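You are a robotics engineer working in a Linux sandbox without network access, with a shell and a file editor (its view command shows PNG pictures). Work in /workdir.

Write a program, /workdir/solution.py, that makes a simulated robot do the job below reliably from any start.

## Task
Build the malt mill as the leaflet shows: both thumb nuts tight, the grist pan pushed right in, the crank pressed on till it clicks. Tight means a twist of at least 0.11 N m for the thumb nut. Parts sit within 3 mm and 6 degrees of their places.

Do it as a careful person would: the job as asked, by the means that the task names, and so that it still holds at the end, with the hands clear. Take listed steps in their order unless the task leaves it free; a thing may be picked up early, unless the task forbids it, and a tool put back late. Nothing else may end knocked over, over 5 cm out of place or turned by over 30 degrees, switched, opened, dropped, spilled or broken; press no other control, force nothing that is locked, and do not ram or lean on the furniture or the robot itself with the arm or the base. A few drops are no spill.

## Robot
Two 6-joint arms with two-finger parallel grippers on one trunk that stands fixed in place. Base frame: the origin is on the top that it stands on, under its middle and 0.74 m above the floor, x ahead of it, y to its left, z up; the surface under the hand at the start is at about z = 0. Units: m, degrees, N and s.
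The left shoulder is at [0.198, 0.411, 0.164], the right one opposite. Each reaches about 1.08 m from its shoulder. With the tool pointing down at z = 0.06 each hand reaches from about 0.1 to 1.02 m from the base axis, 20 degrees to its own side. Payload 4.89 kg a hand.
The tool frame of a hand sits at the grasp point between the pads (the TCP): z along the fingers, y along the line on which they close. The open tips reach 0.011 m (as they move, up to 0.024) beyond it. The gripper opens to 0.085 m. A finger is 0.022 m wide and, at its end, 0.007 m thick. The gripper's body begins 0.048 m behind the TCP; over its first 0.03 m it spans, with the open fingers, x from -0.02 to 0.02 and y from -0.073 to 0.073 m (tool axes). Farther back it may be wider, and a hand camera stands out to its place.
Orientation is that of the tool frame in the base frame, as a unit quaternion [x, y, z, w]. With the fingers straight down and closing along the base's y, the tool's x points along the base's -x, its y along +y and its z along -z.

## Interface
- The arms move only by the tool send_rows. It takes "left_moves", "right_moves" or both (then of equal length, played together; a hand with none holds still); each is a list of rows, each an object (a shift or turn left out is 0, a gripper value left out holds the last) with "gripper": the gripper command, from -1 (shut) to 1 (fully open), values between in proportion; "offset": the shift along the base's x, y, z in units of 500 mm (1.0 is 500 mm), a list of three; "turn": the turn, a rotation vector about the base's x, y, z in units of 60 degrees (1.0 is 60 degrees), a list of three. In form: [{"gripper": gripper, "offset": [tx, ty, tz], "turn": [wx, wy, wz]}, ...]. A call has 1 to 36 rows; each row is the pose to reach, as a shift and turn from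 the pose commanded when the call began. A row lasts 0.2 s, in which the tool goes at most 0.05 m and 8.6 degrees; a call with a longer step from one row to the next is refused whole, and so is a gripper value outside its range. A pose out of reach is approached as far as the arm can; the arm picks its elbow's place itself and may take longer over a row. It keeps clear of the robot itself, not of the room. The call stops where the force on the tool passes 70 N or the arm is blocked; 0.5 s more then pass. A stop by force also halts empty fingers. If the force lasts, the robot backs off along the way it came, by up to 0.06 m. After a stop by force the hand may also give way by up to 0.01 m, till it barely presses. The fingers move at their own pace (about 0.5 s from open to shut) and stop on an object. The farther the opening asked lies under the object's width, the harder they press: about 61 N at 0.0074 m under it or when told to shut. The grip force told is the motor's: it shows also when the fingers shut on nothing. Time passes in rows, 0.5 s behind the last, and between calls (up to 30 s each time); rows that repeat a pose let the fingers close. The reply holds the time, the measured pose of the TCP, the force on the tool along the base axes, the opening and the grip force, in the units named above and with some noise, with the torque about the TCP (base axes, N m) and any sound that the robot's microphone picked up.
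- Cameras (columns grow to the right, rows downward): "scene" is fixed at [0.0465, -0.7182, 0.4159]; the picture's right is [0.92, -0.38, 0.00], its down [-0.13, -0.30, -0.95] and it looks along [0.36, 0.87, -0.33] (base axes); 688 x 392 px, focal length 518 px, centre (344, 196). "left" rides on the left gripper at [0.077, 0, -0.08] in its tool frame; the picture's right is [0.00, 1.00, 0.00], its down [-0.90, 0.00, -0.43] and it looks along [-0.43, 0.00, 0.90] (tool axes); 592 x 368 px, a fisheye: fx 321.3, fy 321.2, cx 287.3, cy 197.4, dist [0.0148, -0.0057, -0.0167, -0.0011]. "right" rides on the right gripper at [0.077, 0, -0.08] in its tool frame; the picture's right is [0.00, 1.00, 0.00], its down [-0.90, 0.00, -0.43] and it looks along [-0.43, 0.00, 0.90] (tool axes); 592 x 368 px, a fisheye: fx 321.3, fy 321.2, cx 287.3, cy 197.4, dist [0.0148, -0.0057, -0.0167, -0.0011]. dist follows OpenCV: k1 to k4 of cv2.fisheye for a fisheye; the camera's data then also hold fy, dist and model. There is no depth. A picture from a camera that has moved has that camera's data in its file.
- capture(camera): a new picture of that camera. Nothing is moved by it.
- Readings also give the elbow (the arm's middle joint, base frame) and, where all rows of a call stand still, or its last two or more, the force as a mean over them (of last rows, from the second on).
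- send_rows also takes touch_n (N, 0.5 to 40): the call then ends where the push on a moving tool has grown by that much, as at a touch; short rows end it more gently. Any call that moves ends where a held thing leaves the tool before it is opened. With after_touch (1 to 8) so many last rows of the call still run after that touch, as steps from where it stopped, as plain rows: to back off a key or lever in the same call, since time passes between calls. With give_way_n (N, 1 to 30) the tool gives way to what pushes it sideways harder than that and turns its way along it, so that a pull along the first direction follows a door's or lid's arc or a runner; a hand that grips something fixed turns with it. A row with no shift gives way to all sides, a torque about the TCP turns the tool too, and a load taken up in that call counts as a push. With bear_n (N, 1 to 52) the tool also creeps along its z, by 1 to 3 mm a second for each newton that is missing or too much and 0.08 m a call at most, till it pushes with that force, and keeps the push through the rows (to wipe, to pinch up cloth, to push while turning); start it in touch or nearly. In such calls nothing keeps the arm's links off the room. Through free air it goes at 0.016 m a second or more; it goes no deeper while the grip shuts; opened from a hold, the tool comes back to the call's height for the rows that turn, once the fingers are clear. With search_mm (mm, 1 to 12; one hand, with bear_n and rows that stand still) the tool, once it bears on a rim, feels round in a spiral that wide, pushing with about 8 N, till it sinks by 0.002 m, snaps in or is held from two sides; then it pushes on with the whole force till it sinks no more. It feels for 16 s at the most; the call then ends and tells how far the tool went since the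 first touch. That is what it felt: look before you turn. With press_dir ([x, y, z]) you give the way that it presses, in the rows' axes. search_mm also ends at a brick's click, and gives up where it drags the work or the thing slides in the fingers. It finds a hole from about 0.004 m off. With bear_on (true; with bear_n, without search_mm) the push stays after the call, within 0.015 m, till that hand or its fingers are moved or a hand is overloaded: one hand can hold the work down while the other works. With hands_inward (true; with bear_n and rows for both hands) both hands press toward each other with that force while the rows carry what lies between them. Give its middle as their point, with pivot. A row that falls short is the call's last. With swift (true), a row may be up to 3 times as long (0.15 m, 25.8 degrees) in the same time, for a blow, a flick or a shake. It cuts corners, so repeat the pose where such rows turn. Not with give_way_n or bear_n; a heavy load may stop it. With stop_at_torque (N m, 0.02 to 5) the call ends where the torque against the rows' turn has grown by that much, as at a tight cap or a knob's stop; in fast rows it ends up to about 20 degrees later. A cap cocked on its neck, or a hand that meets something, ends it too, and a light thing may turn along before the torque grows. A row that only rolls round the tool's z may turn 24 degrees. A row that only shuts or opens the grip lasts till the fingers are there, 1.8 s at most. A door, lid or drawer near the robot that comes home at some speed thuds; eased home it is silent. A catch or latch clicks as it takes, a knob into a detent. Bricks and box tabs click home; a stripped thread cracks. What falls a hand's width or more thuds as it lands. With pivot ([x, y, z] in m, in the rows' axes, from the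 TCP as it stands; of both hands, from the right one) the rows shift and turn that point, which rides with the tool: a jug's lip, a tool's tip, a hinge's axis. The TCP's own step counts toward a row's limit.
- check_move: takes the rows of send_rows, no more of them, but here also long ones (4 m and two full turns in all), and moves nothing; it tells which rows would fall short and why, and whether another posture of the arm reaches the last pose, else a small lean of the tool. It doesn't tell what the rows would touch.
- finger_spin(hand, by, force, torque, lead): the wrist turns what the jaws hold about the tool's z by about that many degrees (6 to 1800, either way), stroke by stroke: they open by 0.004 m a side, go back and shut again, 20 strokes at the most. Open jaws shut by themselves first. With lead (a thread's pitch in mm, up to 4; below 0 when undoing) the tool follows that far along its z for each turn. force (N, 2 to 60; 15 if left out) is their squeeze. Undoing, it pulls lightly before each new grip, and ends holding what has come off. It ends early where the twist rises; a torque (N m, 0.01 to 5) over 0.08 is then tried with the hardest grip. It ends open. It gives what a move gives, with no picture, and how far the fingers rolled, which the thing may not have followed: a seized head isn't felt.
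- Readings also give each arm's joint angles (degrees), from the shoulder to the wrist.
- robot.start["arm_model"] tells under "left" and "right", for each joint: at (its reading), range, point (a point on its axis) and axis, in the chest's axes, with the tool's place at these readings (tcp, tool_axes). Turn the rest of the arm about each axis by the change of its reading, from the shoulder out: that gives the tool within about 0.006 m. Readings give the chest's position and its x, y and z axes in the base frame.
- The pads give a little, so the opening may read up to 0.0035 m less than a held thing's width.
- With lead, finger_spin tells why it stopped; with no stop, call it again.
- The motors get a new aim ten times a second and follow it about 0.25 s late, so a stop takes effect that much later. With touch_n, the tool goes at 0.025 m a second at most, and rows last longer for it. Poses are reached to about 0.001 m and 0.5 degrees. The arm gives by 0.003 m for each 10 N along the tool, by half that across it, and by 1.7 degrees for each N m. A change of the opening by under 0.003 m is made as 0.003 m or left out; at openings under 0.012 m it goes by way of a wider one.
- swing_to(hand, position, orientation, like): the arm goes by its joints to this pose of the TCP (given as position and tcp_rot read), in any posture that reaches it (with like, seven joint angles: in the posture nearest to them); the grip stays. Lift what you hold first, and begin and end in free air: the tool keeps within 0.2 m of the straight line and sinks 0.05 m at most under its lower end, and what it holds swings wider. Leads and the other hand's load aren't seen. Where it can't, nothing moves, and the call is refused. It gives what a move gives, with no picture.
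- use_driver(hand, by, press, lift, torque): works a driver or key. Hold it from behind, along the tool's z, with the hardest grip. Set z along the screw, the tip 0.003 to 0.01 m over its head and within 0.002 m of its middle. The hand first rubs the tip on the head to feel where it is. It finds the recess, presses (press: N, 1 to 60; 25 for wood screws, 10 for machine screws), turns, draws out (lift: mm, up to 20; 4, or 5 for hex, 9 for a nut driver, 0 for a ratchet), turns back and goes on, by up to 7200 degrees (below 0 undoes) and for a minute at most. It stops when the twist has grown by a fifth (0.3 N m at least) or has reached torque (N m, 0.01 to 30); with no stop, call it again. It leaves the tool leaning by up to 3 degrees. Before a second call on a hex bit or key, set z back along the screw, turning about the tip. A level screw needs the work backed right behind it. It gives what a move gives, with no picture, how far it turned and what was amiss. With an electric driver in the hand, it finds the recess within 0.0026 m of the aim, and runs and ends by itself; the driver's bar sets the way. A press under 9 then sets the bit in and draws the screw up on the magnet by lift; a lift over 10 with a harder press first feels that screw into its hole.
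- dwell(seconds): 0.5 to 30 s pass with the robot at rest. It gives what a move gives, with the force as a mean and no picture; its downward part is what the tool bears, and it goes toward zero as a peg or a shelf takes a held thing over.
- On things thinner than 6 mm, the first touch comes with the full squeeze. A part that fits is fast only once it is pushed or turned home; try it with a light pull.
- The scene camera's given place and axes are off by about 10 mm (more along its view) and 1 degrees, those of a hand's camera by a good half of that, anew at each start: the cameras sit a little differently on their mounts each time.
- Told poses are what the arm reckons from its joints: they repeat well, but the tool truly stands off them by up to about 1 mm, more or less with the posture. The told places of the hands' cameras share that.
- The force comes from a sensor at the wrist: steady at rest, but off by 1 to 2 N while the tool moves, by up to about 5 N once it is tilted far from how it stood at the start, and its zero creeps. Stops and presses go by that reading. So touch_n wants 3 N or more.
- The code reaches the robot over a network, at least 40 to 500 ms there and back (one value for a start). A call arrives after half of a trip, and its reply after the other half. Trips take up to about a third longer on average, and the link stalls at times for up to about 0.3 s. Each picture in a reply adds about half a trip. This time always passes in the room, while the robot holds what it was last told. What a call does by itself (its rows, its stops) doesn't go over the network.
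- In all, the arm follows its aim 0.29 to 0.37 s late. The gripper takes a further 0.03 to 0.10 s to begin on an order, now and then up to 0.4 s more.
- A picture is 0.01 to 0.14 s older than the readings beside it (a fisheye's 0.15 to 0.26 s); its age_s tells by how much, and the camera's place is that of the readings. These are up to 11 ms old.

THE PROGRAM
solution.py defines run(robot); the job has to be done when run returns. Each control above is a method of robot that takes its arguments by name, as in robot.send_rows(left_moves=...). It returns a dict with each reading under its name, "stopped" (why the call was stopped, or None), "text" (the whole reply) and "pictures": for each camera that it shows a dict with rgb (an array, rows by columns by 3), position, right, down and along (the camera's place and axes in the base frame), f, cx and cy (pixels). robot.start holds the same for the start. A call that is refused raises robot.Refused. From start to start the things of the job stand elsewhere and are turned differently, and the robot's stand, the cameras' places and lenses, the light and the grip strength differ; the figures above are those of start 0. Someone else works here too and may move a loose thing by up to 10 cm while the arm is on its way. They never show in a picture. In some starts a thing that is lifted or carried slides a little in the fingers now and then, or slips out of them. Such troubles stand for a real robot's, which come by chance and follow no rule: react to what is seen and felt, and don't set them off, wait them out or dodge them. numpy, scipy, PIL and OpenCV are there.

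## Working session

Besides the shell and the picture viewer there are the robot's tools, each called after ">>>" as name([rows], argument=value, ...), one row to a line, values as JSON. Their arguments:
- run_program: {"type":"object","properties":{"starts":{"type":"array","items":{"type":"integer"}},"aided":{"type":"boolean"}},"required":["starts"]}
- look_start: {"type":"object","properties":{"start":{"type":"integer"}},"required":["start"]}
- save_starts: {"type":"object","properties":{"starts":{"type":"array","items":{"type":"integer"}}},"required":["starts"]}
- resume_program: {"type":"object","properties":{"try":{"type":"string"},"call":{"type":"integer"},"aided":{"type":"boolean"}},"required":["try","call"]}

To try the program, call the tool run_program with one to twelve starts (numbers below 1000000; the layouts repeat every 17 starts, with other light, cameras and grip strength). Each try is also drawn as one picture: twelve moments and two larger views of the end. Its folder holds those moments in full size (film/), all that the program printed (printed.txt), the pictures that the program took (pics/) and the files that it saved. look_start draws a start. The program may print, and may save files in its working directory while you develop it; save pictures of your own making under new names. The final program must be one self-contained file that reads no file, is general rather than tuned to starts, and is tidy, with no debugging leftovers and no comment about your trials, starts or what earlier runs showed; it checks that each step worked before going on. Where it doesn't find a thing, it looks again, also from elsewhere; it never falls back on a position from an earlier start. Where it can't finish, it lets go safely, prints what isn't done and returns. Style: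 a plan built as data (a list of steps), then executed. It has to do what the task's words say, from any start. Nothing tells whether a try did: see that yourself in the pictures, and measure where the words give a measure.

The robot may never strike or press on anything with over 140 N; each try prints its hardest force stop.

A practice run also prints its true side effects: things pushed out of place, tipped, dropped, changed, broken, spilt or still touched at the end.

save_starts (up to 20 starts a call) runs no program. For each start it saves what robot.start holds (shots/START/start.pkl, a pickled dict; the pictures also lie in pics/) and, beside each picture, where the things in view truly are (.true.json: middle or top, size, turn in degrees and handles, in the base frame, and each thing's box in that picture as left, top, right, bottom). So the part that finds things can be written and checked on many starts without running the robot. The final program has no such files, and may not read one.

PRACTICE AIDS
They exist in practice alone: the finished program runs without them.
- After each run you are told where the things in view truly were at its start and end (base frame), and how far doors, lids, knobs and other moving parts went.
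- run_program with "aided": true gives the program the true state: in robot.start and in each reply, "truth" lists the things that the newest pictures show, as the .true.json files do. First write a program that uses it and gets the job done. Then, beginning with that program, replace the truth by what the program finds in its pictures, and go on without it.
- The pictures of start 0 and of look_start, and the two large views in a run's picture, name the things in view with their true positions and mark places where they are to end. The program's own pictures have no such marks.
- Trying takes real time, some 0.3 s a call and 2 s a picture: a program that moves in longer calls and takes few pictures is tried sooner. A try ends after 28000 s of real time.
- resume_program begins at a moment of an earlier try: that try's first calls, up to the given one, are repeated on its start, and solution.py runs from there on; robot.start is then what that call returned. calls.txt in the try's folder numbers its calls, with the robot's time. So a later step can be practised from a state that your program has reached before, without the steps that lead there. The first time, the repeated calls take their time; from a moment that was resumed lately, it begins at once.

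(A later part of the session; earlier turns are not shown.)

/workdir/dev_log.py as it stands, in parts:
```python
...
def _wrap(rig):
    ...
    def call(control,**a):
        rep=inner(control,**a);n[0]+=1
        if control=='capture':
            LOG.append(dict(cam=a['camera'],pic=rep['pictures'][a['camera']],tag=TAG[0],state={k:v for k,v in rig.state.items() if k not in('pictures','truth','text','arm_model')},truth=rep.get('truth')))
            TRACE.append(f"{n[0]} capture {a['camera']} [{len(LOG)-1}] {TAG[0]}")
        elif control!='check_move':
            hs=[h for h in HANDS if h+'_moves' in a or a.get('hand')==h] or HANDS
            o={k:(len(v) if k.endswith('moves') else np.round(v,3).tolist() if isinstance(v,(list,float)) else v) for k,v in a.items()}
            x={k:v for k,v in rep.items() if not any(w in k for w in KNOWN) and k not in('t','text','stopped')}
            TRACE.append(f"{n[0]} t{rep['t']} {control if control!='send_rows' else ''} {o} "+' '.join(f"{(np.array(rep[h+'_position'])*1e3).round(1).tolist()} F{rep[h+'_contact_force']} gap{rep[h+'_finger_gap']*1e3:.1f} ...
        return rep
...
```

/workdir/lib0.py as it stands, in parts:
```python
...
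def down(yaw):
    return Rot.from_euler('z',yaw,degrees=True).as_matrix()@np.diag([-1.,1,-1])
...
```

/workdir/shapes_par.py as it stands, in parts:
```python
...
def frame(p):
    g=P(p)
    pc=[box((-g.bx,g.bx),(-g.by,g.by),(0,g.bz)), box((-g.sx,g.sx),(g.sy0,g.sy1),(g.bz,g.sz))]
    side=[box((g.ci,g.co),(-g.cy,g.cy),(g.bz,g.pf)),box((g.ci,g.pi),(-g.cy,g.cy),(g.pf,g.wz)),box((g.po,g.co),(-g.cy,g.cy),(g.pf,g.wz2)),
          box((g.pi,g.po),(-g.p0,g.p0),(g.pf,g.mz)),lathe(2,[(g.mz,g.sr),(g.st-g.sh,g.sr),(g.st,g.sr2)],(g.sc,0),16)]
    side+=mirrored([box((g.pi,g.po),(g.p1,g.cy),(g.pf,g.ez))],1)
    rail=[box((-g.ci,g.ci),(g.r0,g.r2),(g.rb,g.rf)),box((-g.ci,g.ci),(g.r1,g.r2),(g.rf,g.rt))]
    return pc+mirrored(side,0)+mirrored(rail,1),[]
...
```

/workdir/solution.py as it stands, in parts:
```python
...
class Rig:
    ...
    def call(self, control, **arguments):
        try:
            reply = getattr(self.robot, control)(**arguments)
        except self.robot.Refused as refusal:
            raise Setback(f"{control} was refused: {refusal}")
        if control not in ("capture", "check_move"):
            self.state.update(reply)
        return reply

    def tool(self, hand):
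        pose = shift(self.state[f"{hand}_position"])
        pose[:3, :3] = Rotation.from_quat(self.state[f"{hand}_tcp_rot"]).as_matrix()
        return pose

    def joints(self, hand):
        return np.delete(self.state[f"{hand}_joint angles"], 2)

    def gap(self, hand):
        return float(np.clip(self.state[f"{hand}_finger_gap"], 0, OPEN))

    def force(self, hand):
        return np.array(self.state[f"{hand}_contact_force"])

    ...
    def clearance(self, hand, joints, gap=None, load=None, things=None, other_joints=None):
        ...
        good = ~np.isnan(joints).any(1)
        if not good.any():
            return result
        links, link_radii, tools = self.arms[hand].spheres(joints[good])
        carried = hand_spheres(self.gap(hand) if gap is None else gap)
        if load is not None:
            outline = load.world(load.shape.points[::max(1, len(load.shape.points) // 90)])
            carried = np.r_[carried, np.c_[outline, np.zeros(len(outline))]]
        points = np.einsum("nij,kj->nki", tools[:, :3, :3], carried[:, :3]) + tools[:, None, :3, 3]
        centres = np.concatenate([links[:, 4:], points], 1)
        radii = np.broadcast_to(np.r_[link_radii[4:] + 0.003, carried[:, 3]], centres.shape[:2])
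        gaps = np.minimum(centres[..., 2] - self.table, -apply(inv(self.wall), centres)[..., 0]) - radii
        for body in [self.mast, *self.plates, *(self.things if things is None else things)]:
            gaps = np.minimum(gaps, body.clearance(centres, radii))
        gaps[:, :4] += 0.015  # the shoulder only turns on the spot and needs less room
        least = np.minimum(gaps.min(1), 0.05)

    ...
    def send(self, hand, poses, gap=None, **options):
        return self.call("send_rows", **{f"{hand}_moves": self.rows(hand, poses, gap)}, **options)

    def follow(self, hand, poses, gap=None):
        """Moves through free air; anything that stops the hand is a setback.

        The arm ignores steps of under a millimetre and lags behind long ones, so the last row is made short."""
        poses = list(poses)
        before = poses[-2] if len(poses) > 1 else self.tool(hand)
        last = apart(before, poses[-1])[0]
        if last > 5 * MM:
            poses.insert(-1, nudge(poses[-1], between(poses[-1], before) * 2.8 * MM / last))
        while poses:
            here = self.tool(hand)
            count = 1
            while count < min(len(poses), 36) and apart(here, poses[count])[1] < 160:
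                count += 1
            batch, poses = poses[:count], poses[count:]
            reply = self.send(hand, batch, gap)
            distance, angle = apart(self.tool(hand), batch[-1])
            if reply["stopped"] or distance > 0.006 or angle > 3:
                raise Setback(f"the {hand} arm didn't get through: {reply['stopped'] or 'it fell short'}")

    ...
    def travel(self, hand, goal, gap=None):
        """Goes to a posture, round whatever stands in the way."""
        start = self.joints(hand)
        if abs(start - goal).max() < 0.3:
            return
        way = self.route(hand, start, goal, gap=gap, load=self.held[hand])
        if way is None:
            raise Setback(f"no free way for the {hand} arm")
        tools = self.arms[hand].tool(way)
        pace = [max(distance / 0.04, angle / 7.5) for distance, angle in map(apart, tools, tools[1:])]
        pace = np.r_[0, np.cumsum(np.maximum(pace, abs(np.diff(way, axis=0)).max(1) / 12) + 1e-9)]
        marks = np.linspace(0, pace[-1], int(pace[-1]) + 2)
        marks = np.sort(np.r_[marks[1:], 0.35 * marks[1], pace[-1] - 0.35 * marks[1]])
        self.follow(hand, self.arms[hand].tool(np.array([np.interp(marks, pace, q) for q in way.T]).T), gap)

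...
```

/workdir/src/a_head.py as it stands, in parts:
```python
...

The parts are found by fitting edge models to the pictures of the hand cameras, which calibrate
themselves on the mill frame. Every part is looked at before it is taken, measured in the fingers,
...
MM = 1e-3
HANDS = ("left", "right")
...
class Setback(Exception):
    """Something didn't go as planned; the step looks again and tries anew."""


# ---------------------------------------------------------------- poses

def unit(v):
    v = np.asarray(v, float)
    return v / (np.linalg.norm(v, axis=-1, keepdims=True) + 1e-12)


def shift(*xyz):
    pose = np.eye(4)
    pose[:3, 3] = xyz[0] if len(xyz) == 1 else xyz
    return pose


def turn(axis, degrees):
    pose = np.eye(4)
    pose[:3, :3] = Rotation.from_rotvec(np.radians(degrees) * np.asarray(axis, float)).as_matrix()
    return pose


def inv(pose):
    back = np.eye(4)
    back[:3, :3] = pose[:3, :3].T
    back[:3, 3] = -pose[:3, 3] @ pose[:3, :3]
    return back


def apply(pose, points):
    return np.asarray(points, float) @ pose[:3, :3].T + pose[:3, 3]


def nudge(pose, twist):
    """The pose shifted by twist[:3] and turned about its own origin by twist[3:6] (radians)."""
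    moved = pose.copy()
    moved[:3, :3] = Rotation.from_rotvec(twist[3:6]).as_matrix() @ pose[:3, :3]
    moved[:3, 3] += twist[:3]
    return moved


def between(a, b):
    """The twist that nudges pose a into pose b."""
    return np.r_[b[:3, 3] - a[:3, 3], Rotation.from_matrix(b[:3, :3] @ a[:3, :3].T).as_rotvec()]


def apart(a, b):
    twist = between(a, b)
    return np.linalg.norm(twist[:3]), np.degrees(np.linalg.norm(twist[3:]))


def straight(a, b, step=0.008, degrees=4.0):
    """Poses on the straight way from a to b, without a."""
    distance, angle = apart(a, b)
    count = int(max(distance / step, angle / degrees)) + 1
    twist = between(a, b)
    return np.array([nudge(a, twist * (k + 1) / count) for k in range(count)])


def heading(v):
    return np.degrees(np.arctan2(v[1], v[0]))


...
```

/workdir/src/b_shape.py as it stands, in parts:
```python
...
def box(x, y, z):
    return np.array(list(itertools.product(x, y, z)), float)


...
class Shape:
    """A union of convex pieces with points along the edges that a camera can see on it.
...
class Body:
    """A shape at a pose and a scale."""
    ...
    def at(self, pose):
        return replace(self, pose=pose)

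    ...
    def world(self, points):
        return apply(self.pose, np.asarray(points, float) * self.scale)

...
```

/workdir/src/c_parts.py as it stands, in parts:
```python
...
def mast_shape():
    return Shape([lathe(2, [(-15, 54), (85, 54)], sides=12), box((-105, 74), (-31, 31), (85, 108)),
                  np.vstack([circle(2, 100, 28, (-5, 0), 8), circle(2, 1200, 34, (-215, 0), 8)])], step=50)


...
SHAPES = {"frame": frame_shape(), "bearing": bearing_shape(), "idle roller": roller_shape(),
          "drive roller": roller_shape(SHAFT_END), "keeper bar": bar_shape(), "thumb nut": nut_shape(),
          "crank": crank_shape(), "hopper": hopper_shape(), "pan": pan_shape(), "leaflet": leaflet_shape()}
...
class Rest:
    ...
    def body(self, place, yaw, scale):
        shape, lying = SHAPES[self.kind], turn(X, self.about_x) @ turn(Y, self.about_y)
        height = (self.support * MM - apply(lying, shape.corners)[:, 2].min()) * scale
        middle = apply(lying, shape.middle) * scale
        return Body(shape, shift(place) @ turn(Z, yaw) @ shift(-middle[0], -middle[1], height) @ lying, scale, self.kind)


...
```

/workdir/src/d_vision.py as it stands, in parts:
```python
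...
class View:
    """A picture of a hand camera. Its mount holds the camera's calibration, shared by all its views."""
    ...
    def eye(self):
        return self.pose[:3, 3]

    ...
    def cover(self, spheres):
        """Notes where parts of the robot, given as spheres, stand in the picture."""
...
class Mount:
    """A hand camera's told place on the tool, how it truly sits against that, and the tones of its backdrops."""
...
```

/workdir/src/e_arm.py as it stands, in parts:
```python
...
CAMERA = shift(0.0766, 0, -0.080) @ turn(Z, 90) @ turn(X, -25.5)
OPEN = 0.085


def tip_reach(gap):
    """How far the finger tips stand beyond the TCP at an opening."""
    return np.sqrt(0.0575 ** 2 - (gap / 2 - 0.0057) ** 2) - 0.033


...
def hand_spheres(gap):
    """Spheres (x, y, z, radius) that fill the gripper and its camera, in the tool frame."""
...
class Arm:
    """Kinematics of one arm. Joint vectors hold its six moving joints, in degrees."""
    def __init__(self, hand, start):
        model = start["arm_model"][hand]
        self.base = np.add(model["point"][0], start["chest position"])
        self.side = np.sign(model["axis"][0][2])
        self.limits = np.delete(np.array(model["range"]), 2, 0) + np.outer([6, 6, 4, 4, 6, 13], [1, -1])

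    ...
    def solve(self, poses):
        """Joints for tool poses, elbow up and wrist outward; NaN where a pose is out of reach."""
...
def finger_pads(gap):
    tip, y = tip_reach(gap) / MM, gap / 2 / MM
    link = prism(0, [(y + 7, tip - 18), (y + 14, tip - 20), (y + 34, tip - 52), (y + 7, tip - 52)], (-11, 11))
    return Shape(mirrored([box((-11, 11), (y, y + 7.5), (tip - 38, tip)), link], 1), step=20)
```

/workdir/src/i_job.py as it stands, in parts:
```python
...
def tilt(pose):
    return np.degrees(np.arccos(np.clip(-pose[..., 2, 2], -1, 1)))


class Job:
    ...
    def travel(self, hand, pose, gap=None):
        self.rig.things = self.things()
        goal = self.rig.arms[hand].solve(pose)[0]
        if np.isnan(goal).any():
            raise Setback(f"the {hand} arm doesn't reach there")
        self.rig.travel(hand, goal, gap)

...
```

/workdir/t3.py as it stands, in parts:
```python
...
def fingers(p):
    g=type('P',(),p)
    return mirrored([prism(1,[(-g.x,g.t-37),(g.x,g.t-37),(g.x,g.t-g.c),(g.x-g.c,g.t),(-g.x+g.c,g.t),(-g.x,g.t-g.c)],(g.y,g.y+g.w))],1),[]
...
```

```bash
cd /workdir && mkdir -p old && cp -r src old/src_ctx3 && cat > src/f_grasps.py <<'E'


# ---------------------------------------------------------------- ways to hold the parts

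APPROACH = 0.05


def opening(width):
    return min(OPEN, width + 0.016)


def letting_go(width):
    return max(0.013, width + 0.005)


@dataclass(frozen=True, eq=False)
class Grasp:
    """The tool's pose in a part's frame, the width held there and how second-rate the hold is."""
    tool: np.ndarray
    width: float
    cost: float


@dataclass(frozen=True)
class Handle:
    """Two opposite faces of a part, in millimetres. The fingers may come at them from any of the angles,
    counted about the closing axis from the usual approach, and go past the centre by any of the depths."""
    centre: tuple
    closing: np.ndarray
    width: float
    depths: tuple
    angles: tuple = tuple(range(-180, 180, 15))
    approach: np.ndarray = field(default_factory=lambda: -Z)
    cost: float = 0.0

    def grasps(self, scale):
        width = self.width * scale * MM
        for angle, (rank, depth), side in itertools.product(self.angles, enumerate(self.depths), (1, -1)):
            z = apply(turn(self.closing, angle), self.approach)
            tool = shift(np.array(self.centre) * scale * MM + z * (depth * MM - tip_reach(width)))
            tool[:3, :3] = np.c_[np.cross(side * self.closing, z), side * self.closing, z]
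            yield Grasp(tool, width, self.cost + 0.5 * rank)


LEANS = (0, -20, 20, -40, 40)
HANDLES = {
    "frame": [Handle((0, 36.4, 80), Y, 12.5, (8,), (0,))],
    "bearing": [Handle((0, 0, 21), X, 15.4, (7, 2, -2)), Handle((0, 0, 16), Y, 19.4, (6, 1, -2), cost=1)],
    "idle roller": [Handle((0, 0, 0), Y, 29.2, (4.5,), LEANS)],
    "drive roller": [Handle((1.5, 0, 0), Y, 29.2, (3.5,), LEANS)],
    "keeper bar": [Handle((0, 0, 15), X, 15.6, (1.5, -2, -5)), Handle((0, 0, 15), Y, 54, (3, -2), cost=1)],
    "thumb nut": [Handle((0, 0, 10.4), Y, 20.8, (5, 1, -2))],
    "crank": [Handle((17.2, 0, -26), X, 5.1, (7, 4), (-70, -90, -110, 70, 90, 110))],
    "hopper": [Handle((43.4, 0, 90), X, 2.8, (10,), LEANS),
               Handle((0, 55.4, 92.5), unit([0, 69.9, -52.5]), 2.9, (10,), LEANS, -unit([0, 52.5, 69.9]), 3)],
    "pan": [Handle((0, -66, 24), X, 13.6, (3, 0), tuple(range(-60, 181, 15))),
            Handle((0, -52, 32), Y, 2.4, (9,), (), cost=1),
            *(Handle((side * 42.2, 0, 32), X, 2.2, (9,), LEANS, cost=1) for side in (1, -1))]}

HALF_TURN = [np.eye(4), turn(Z, 180)]
ROLLS = [turn(X, angle) for angle in (0, -14, 14, -28, 28)]
SYMMETRIES = {"frame": HALF_TURN, "bearing": HALF_TURN, "keeper bar": HALF_TURN, "hopper": HALF_TURN,
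              "drive roller": ROLLS, "idle roller": [a @ b for a in HALF_TURN for b in ROLLS],
              "crank": [np.eye(4)], "pan": [np.eye(4)], "thumb nut": [turn(Z, angle) for angle in range(0, 360, 30)]}


@cache
def grasps_of(kind, scale):
    """All grasps of a part in which the open hand stays clear of the part itself."""
    part = Body(SHAPES[kind], np.eye(4), scale)

    def fits(grasp):
        spheres = hand_spheres(opening(grasp.width))
        return part.clearance(apply(grasp.tool, spheres[:, :3]), spheres[:, 3]).min() > MM

    return [grasp for handle in HANDLES[kind] for grasp in handle.grasps(scale) if fits(grasp)]
E
python3 - <<'E'
import re
p='/workdir/src/f_grasps.py';s=open(p).read()
s=s.replace("            Handle((0, -52, 32), Y, 2.4, (9,), (), cost=1),\n","")
open(p,'w').write(s)
p='/workdir/src/a_head.py';s=open(p).read()
s=s.replace('''    """Something didn't go as planned; the step looks again and tries anew."""
''','''    """Something didn't go as planned; the step looks again and tries anew."""


class Slip(Setback):
    """A part has left the fingers."""
''')
s=s.replace('''def heading(v):''','''def tilt(poses):
    """How far tool poses lean from pointing straight down."""
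    return np.degrees(np.arccos(np.clip(-poses[..., 2, 2], -1, 1)))


def heading(v):''')
open(p,'w').write(s)
E
cat > src/g_rig.py <<'E'


# ---------------------------------------------------------------- moving the robot

TRAVEL_CLEARANCE = 0.02
PARKINGS = np.array([(bearing, -15, 100, 85, 90, 0) for bearing in (-55, -100, -150, -10)], float)
CARRY_HEIGHTS = (0.08, 0.12, 0.16, 0.2, 0.26, 0.33, 0.42)
MAST = Body(mast_shape(), np.eye(4))
FINGER_SPHERES = np.flatnonzero(hand_spheres(0)[:, 3] < 0.009)


@dataclass
class Bench:
    """What is known to stand around the robot. Things not yet found may reach up to the unseen height;
    mounted parts are posed in the mill's frame; the area holds the chart's cells that belong to the table."""
    table: float = -0.005
    unseen: float = 0.3
    wall: float = 0.7
    area: np.ndarray = None
    frame: Body = None
    mounted: dict = field(default_factory=dict)
    loose: list = field(default_factory=list)
    fixtures: list = field(default_factory=list)

    def placed(self, part):
        return part.at(self.frame.pose @ part.pose)

    def assembly(self):
        return [self.frame, *map(self.placed, self.mounted.values())] if self.frame else []

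    def things(self, *without):
        return [body for body in self.assembly() + self.loose + self.fixtures if body not in without]


def other(hand):
    return HANDS[1 - HANDS.index(hand)]


def gripper_row(gap):
    return {} if gap is None else {"gripper": float(np.clip(2 * gap / OPEN - 1, -1, 1))}


class Rig:
    """The robot, and ways between its postures that touch nothing on the bench."""

    def __init__(self, robot, bench):
        self.robot, self.bench, self.state = robot, bench, dict(robot.start)
        self.arms = {hand: Arm(hand, robot.start) for hand in HANDS}
        self.mounts = {hand: Mount(CAMERA.copy()) for hand in HANDS}
        self.camera_offsets = {hand: [] for hand in HANDS}
        self.held = {hand: None for hand in HANDS}
        plate = Shape([box((-101, 101), (-96, 96), (-20, 0))], step=50)
        self.furniture = [MAST] + [Body(plate, shift(arm.base * [1, 1, 0])) for arm in self.arms.values()]
        self.scene_camera = np.r_[robot.start["pictures"]["scene"]["position"], 0.05]
        self.random = np.random.default_rng(0)

    # -------- readings

    def tool(self, hand):
        pose = shift(self.state[f"{hand}_position"])
        pose[:3, :3] = Rotation.from_quat(self.state[f"{hand}_tcp_rot"]).as_matrix()
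        return pose

    def joints(self, hand):
        return np.delete(self.state[f"{hand}_joint angles"], 2)

    def gap(self, hand):
        return float(np.clip(self.state[f"{hand}_finger_gap"], 0, OPEN))

    def force(self, hand):
        return np.array(self.state[f"{hand}_contact_force"])

    # -------- room

    def robot_spheres(self, hand, joints=None):
        centres, radii, tool = self.arms[hand].spheres(self.joints(hand) if joints is None else joints)
        gripper = hand_spheres(self.gap(hand))
        spheres = np.r_[np.c_[centres[0], radii], np.c_[apply(tool[0], gripper[:, :3]), gripper[:, 3]]]
        load = self.held[hand] if joints is None else None
        return spheres if load is None else np.r_[spheres, [[*apply(tool[0], load.middle), load.radius]]]

    def clearance(self, hand, joints, gap=None, load=None, things=None, beside=(None,), fine=1, least=-1.0):
        """The distance (0.05 at most) of the arm, and of a load given in the tool frame, from all else.

        The other arm may stand in the best of the postures beside. The fingers' and the load's distance counts
        fine times over. Postures of NaN, and those that come to the least or less, are given as -1."""
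        joints = np.atleast_2d(joints)
        result = np.full(len(joints), -1.0)
        rows = np.flatnonzero(~np.isnan(joints).any(1))
        if not len(rows):
            return result
        links, link_radii, tools = self.arms[hand].spheres(joints[rows])
        carried = hand_spheres(self.gap(hand) if gap is None else gap)
        if load is not None:
            outline = load.world(load.shape.points[::max(1, len(load.shape.points) // 90)])
            carried = np.r_[carried, np.c_[outline, np.zeros(len(outline))]]
        centres = np.concatenate([links, np.einsum("nij,kj->nki", tools[:, :3, :3], carried[:, :3]) + tools[:, None, :3, 3]], 1)
        radii = np.r_[link_radii + 0.003, carried[:, 3]]
        index = np.arange(len(radii))
        times = np.where(radii < 0.009, fine, 1)
        bonus = np.select([index < FOOT, index < SHOULDER], [1, 0.015])  # these only turn on the spot
        coarse = (radii > 0.015) | (index % 4 == 0)

        def from_room(centres):
            floor = self.bench.table + self.bench.unseen * (index >= ELBOW)
            return ((np.minimum(centres[..., 2] - floor, self.bench.wall - centres[..., 0]) - radii + bonus) * times).min(1)

        def from_body(body):
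            return lambda centres: ((body.clearance(centres, np.broadcast_to(radii, centres.shape[:2])) + bonus) * times).min(1)

        def from_itself(centres):
            gaps = []
            for own, limb in ((index < UPPER, coarse & (index >= WRIST)),
                              ((index >= UPPER) & (index < WRIST - 2), coarse & (index >= len(link_radii)))):
                between_them = np.linalg.norm(centres[:, limb, None] - centres[:, None, own], axis=3)
                gaps.append((between_them - radii[own] - radii[limb, None]).min((1, 2)))
            return np.min(gaps, 0) - 0.002

        def from_other_arm(centres):
            best = np.full(len(centres), -1.0)
            for posture in beside:
                tight = best < 0.05
                far = self.robot_spheres(other(hand), posture)
                far = np.r_[far[(far[:, 3] > 0.015) | (np.arange(len(far)) % 4 == 0)], [self.scene_camera]]
                gaps = (cdist(centres[tight][:, coarse].reshape(-1, 3), far[:, :3]) - far[:, 3]).min(1, initial=1)
                gaps = (gaps.reshape(-1, coarse.sum()) - radii[coarse] - 0.008).min(1, initial=1)
                best[tight] = np.maximum(best[tight], gaps)
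            return best

        bodies = (self.bench.things() if things is None else things) + self.furniture
        free = np.full(len(rows), 0.05)
        for test in [from_room, *map(from_body, bodies), from_itself, from_other_arm]:
            free = np.minimum(free, test(centres))
            keep = free > least
            rows, centres, free = rows[keep], centres[keep], free[keep]
            if not len(rows):
                break
        result[rows] = free
        return result

    def route(self, hand, start, goal, **world):
        """Postures that lead from start to goal clear of everything, a load no higher than need be; or None."""
        arm = self.arms[hand]
        ends = arm.tool([start, goal])
        slack = self.clearance(hand, [start, goal], **world) - 0.002

        def through(stops):
            if np.isnan(stops).any():
                return None
            way = np.vstack([np.linspace(a, b, int(abs(b - a).max() / 1.5) + 2) for a, b in zip(stops, stops[1:])])
            tools = arm.tool(way)
            need = np.minimum(TRAVEL_CLEARANCE, np.min(
                [slack[k] + 0.15 * np.linalg.norm(tools[:, :3, 3] - ends[k, :3, 3], axis=1) for k in (0, 1)], 0))
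            return way if all((self.clearance(hand, way[part], least=need.min(), **world) >= need[part]).all()
                              for part in (slice(0, None, 8), slice(None))) else None

        def raised(joints, pose, height):
            return arm.solve(shift(0, 0, height - pose[2, 3]) @ pose)[0] if height > pose[2, 3] else joints

        near = np.linalg.norm(ends[0, :3, 3] - ends[1, :3, 3]) < 0.12
        for height in ((-1.0,) if near else ()) + CARRY_HEIGHTS[3 * (world.get("load") is None):]:
            way = through([start, raised(start, ends[0], height), raised(goal, ends[1], height), goal])
            if way is not None:
                return way
        for attempt in range(240):
            stops = [start]
            for k in (0, 1):
                aside = shift(self.random.normal(0, 0.04, 3) * [1, 1, 0] + Z * self.random.uniform(0.01, 0.2))
                stops.append(arm.solve(aside @ ends[k])[0])
            if attempt % 3:
                lift, bend = self.random.uniform(-25, 15), self.random.uniform(70, 115)
                middle = (np.array(start) + goal) / 2
                stops.insert(2, np.array([middle[0] + self.random.normal(0, 20), lift, bend, lift + bend, 90, middle[5]]))
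            way = through(stops + [goal])
            if way is not None:
                return way
        return None

    # -------- controls

    def call(self, control, **arguments):
        try:
            reply = getattr(self.robot, control)(**arguments)
        except self.robot.Refused as refusal:
            raise Setback(f"{control} was refused: {refusal}")
        self.state.update(reply)
        if "left the tool" in str(reply.get("stopped")):
            raise Slip("a part slipped out of the fingers")
        return reply

    def send(self, hand, poses, gap=None, **options):
        twists = [between(self.tool(hand), pose) for pose in poses]
        rows = [{"offset": (twist[:3] / 0.5).tolist(), "turn": (np.degrees(twist[3:]) / 60).tolist(), **gripper_row(gap)}
                for twist in twists]
        return self.call("send_rows", **{f"{hand}_moves": rows}, **options)

    def grip(self, hand, gap):
        self.call("send_rows", **{f"{hand}_moves": [gripper_row(gap)]})

    def follow(self, hand, poses, gap=None, **options):
        """Moves through free air; anything that stops the hand is a setback.

        The arm ignores steps of under a millimetre and lags behind long ones, so the last row is made short."""
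        poses = list(poses)
        before = poses[-2] if len(poses) > 1 else self.tool(hand)
        last = apart(before, poses[-1])[0]
        if last > 5 * MM:
            poses.insert(-1, nudge(poses[-1], between(poses[-1], before) * 2.8 * MM / last))
        while poses:
            here = self.tool(hand)
            count = 1
            while count < min(len(poses), 36) and apart(here, poses[count])[1] < 160:
                count += 1
            batch, poses = poses[:count], poses[count:]
            reply = self.send(hand, batch, gap, **options)
            distance, angle = apart(self.tool(hand), batch[-1])
            if reply["stopped"] or distance > 0.012 or angle > 4:
                raise Setback(f"the {hand} arm didn't get through: {reply['stopped'] or 'it fell short'}")

    def line(self, hand, pose, gap=None, step=0.012, **options):
        self.follow(hand, straight(self.tool(hand), pose, step, 5), gap, **options)

    def feel(self, hand, pose, force):
        """Goes slowly toward a pose, till the push has grown by the force; tells whether it met something."""
        distance = apart(self.tool(hand), pose)[0]
        return bool(self.send(hand, straight(self.tool(hand), pose, max(2.5 * MM, distance / 35)), touch_n=force)["stopped"])

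    def press(self, hand, direction, force, **options):
        return self.send(hand, [self.tool(hand)] * 4, bear_n=force, press_dir=list(direction), **options)

    def ease(self, hand, idle):
        """Gives way till the force on the tool is about the idle one again."""
        for _ in range(6):
            push = self.force(hand) - idle
            if np.linalg.norm(push) < 4:
                return
            self.send(hand, [shift(unit(push) * max(1.2 * MM, 0.17 * MM * np.linalg.norm(push))) @ self.tool(hand)])

    def travel(self, hand, goal, gap=None):
        """Goes to a posture, round whatever stands in the way."""
        start, load = self.joints(hand), self.held[hand]
        if abs(start - goal).max() < 0.3:
            return
        way = self.route(hand, start, goal, gap=gap, load=load)
        if way is None:
            raise Setback(f"no free way for the {hand} arm")
        tools = self.arms[hand].tool(way)
        stride = 0.04 if load is None else 0.022
        pace = [max(distance / stride, angle / 7.5) for distance, angle in map(apart, tools, tools[1:])]
        pace = np.r_[0, np.cumsum(np.maximum(pace, abs(np.diff(way, axis=0)).max(1) / 12) + 1e-9)]
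        marks = np.linspace(0, pace[-1], int(pace[-1]) + 2)
        marks = np.sort(np.r_[marks[1:], 0.35 * marks[1], pace[-1] - 0.35 * marks[1]])
        self.follow(hand, self.arms[hand].tool(np.array([np.interp(marks, pace, q) for q in way.T]).T), gap)

    def parked(self, hand):
        return abs(PARKINGS - self.joints(hand)).max(1).min() < 3

    def make_way(self, hand, poses):
        """Parks the other arm where it leaves this hand room for all the tool poses."""
        joints = self.arms[hand].solve(poses)
        room = np.array([self.clearance(hand, joints, things=[], beside=[parking]).min() for parking in PARKINGS])
        there = abs(PARKINGS - self.joints(other(hand))).max(1) < 3
        self.travel(other(hand), PARKINGS[np.argmax(room + 0.004 * there - 0.001 * np.arange(len(room)))])

    def reach(self, hand, pose, gap=None):
        goal = self.arms[hand].solve(pose)[0]
        if np.isnan(goal).any():
            raise Setback(f"the {hand} arm doesn't reach there")
        self.travel(hand, goal, gap)

    def capture(self, hand):
        picture = self.call("capture", camera=hand)["pictures"][hand]
        mount = self.mounts[hand]
        view = View(picture, mount)
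        tool = view.told @ inv(CAMERA)
        self.camera_offsets[hand].append((view.told[:3, 3] - self.tool(hand)[:3, 3]) @ tool[:3, :3])
        mount.told[:3, 3] = np.median(self.camera_offsets[hand], 0)
        own = self.robot_spheres(hand, self.joints(hand))
        view.cover(np.r_[own[own[:, 3] > 0.005], self.robot_spheres(other(hand))])
        view.blockers = [(Body(finger_pads(self.gap(hand)), view.tool), 0.3 * MM), (MAST, 0.0)]
        return view
E
python3 - <<'E'
p='/workdir/src/g_rig.py';s=open(p).read()
s=s.replace("FINGER_SPHERES = np.flatnonzero(hand_spheres(0)[:, 3] < 0.009)\n","")
open(p,'w').write(s)
p='/workdir/src/e_arm.py';s=open(p).read()
s=s.replace("OPEN = 0.085\n","OPEN = 0.085\nFOOT, SHOULDER, UPPER, ELBOW, WRIST = 4, 8, 17, 20, 30  # where these links end among an arm's spheres\n")
open(p,'w').write(s)
E
python3 - <<'E'
import pickle
L=pickle.load(open('/workdir/runs/011_start3/log.pkl','rb'));print(L['start'].keys());print(L['log'][0]['pic'].keys())
E
ls runs/011_start3/pics; cat runs/011_start3/pics/004_right.json | cut -c1-700
```

```text
dict_keys(['stopped', 'text', 't', 'left_position', 'left_tcp_rot', 'left_contact_force', 'left_ft_torque', 'left_finger_gap', 'left_gripper_force', 'left_joint angles', 'left_elbow', 'right_position', 'right_tcp_rot', 'right_contact_force', 'right_ft_torque', 'right_finger_gap', 'right_gripper_force', 'right_joint angles', 'right_elbow', 'chest position', 'chest axes', 'truth', 'pictures', 'arm_model'])
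dict_keys(['position', 'right', 'down', 'along', 'f', 'cx', 'cy', 'fy', 'dist', 'model', 'age_s', 'rgb'])
000_left.json
000_left.png
000_right.json
000_right.png
000_scene.json
000_scene.png
006_right.json
006_right.png
010_right.json
010_right.png
014_right.json
014_right.png
018_right.json
018_right.pngcat: runs/011_start3/pics/004_right.json: No such file or directory
```

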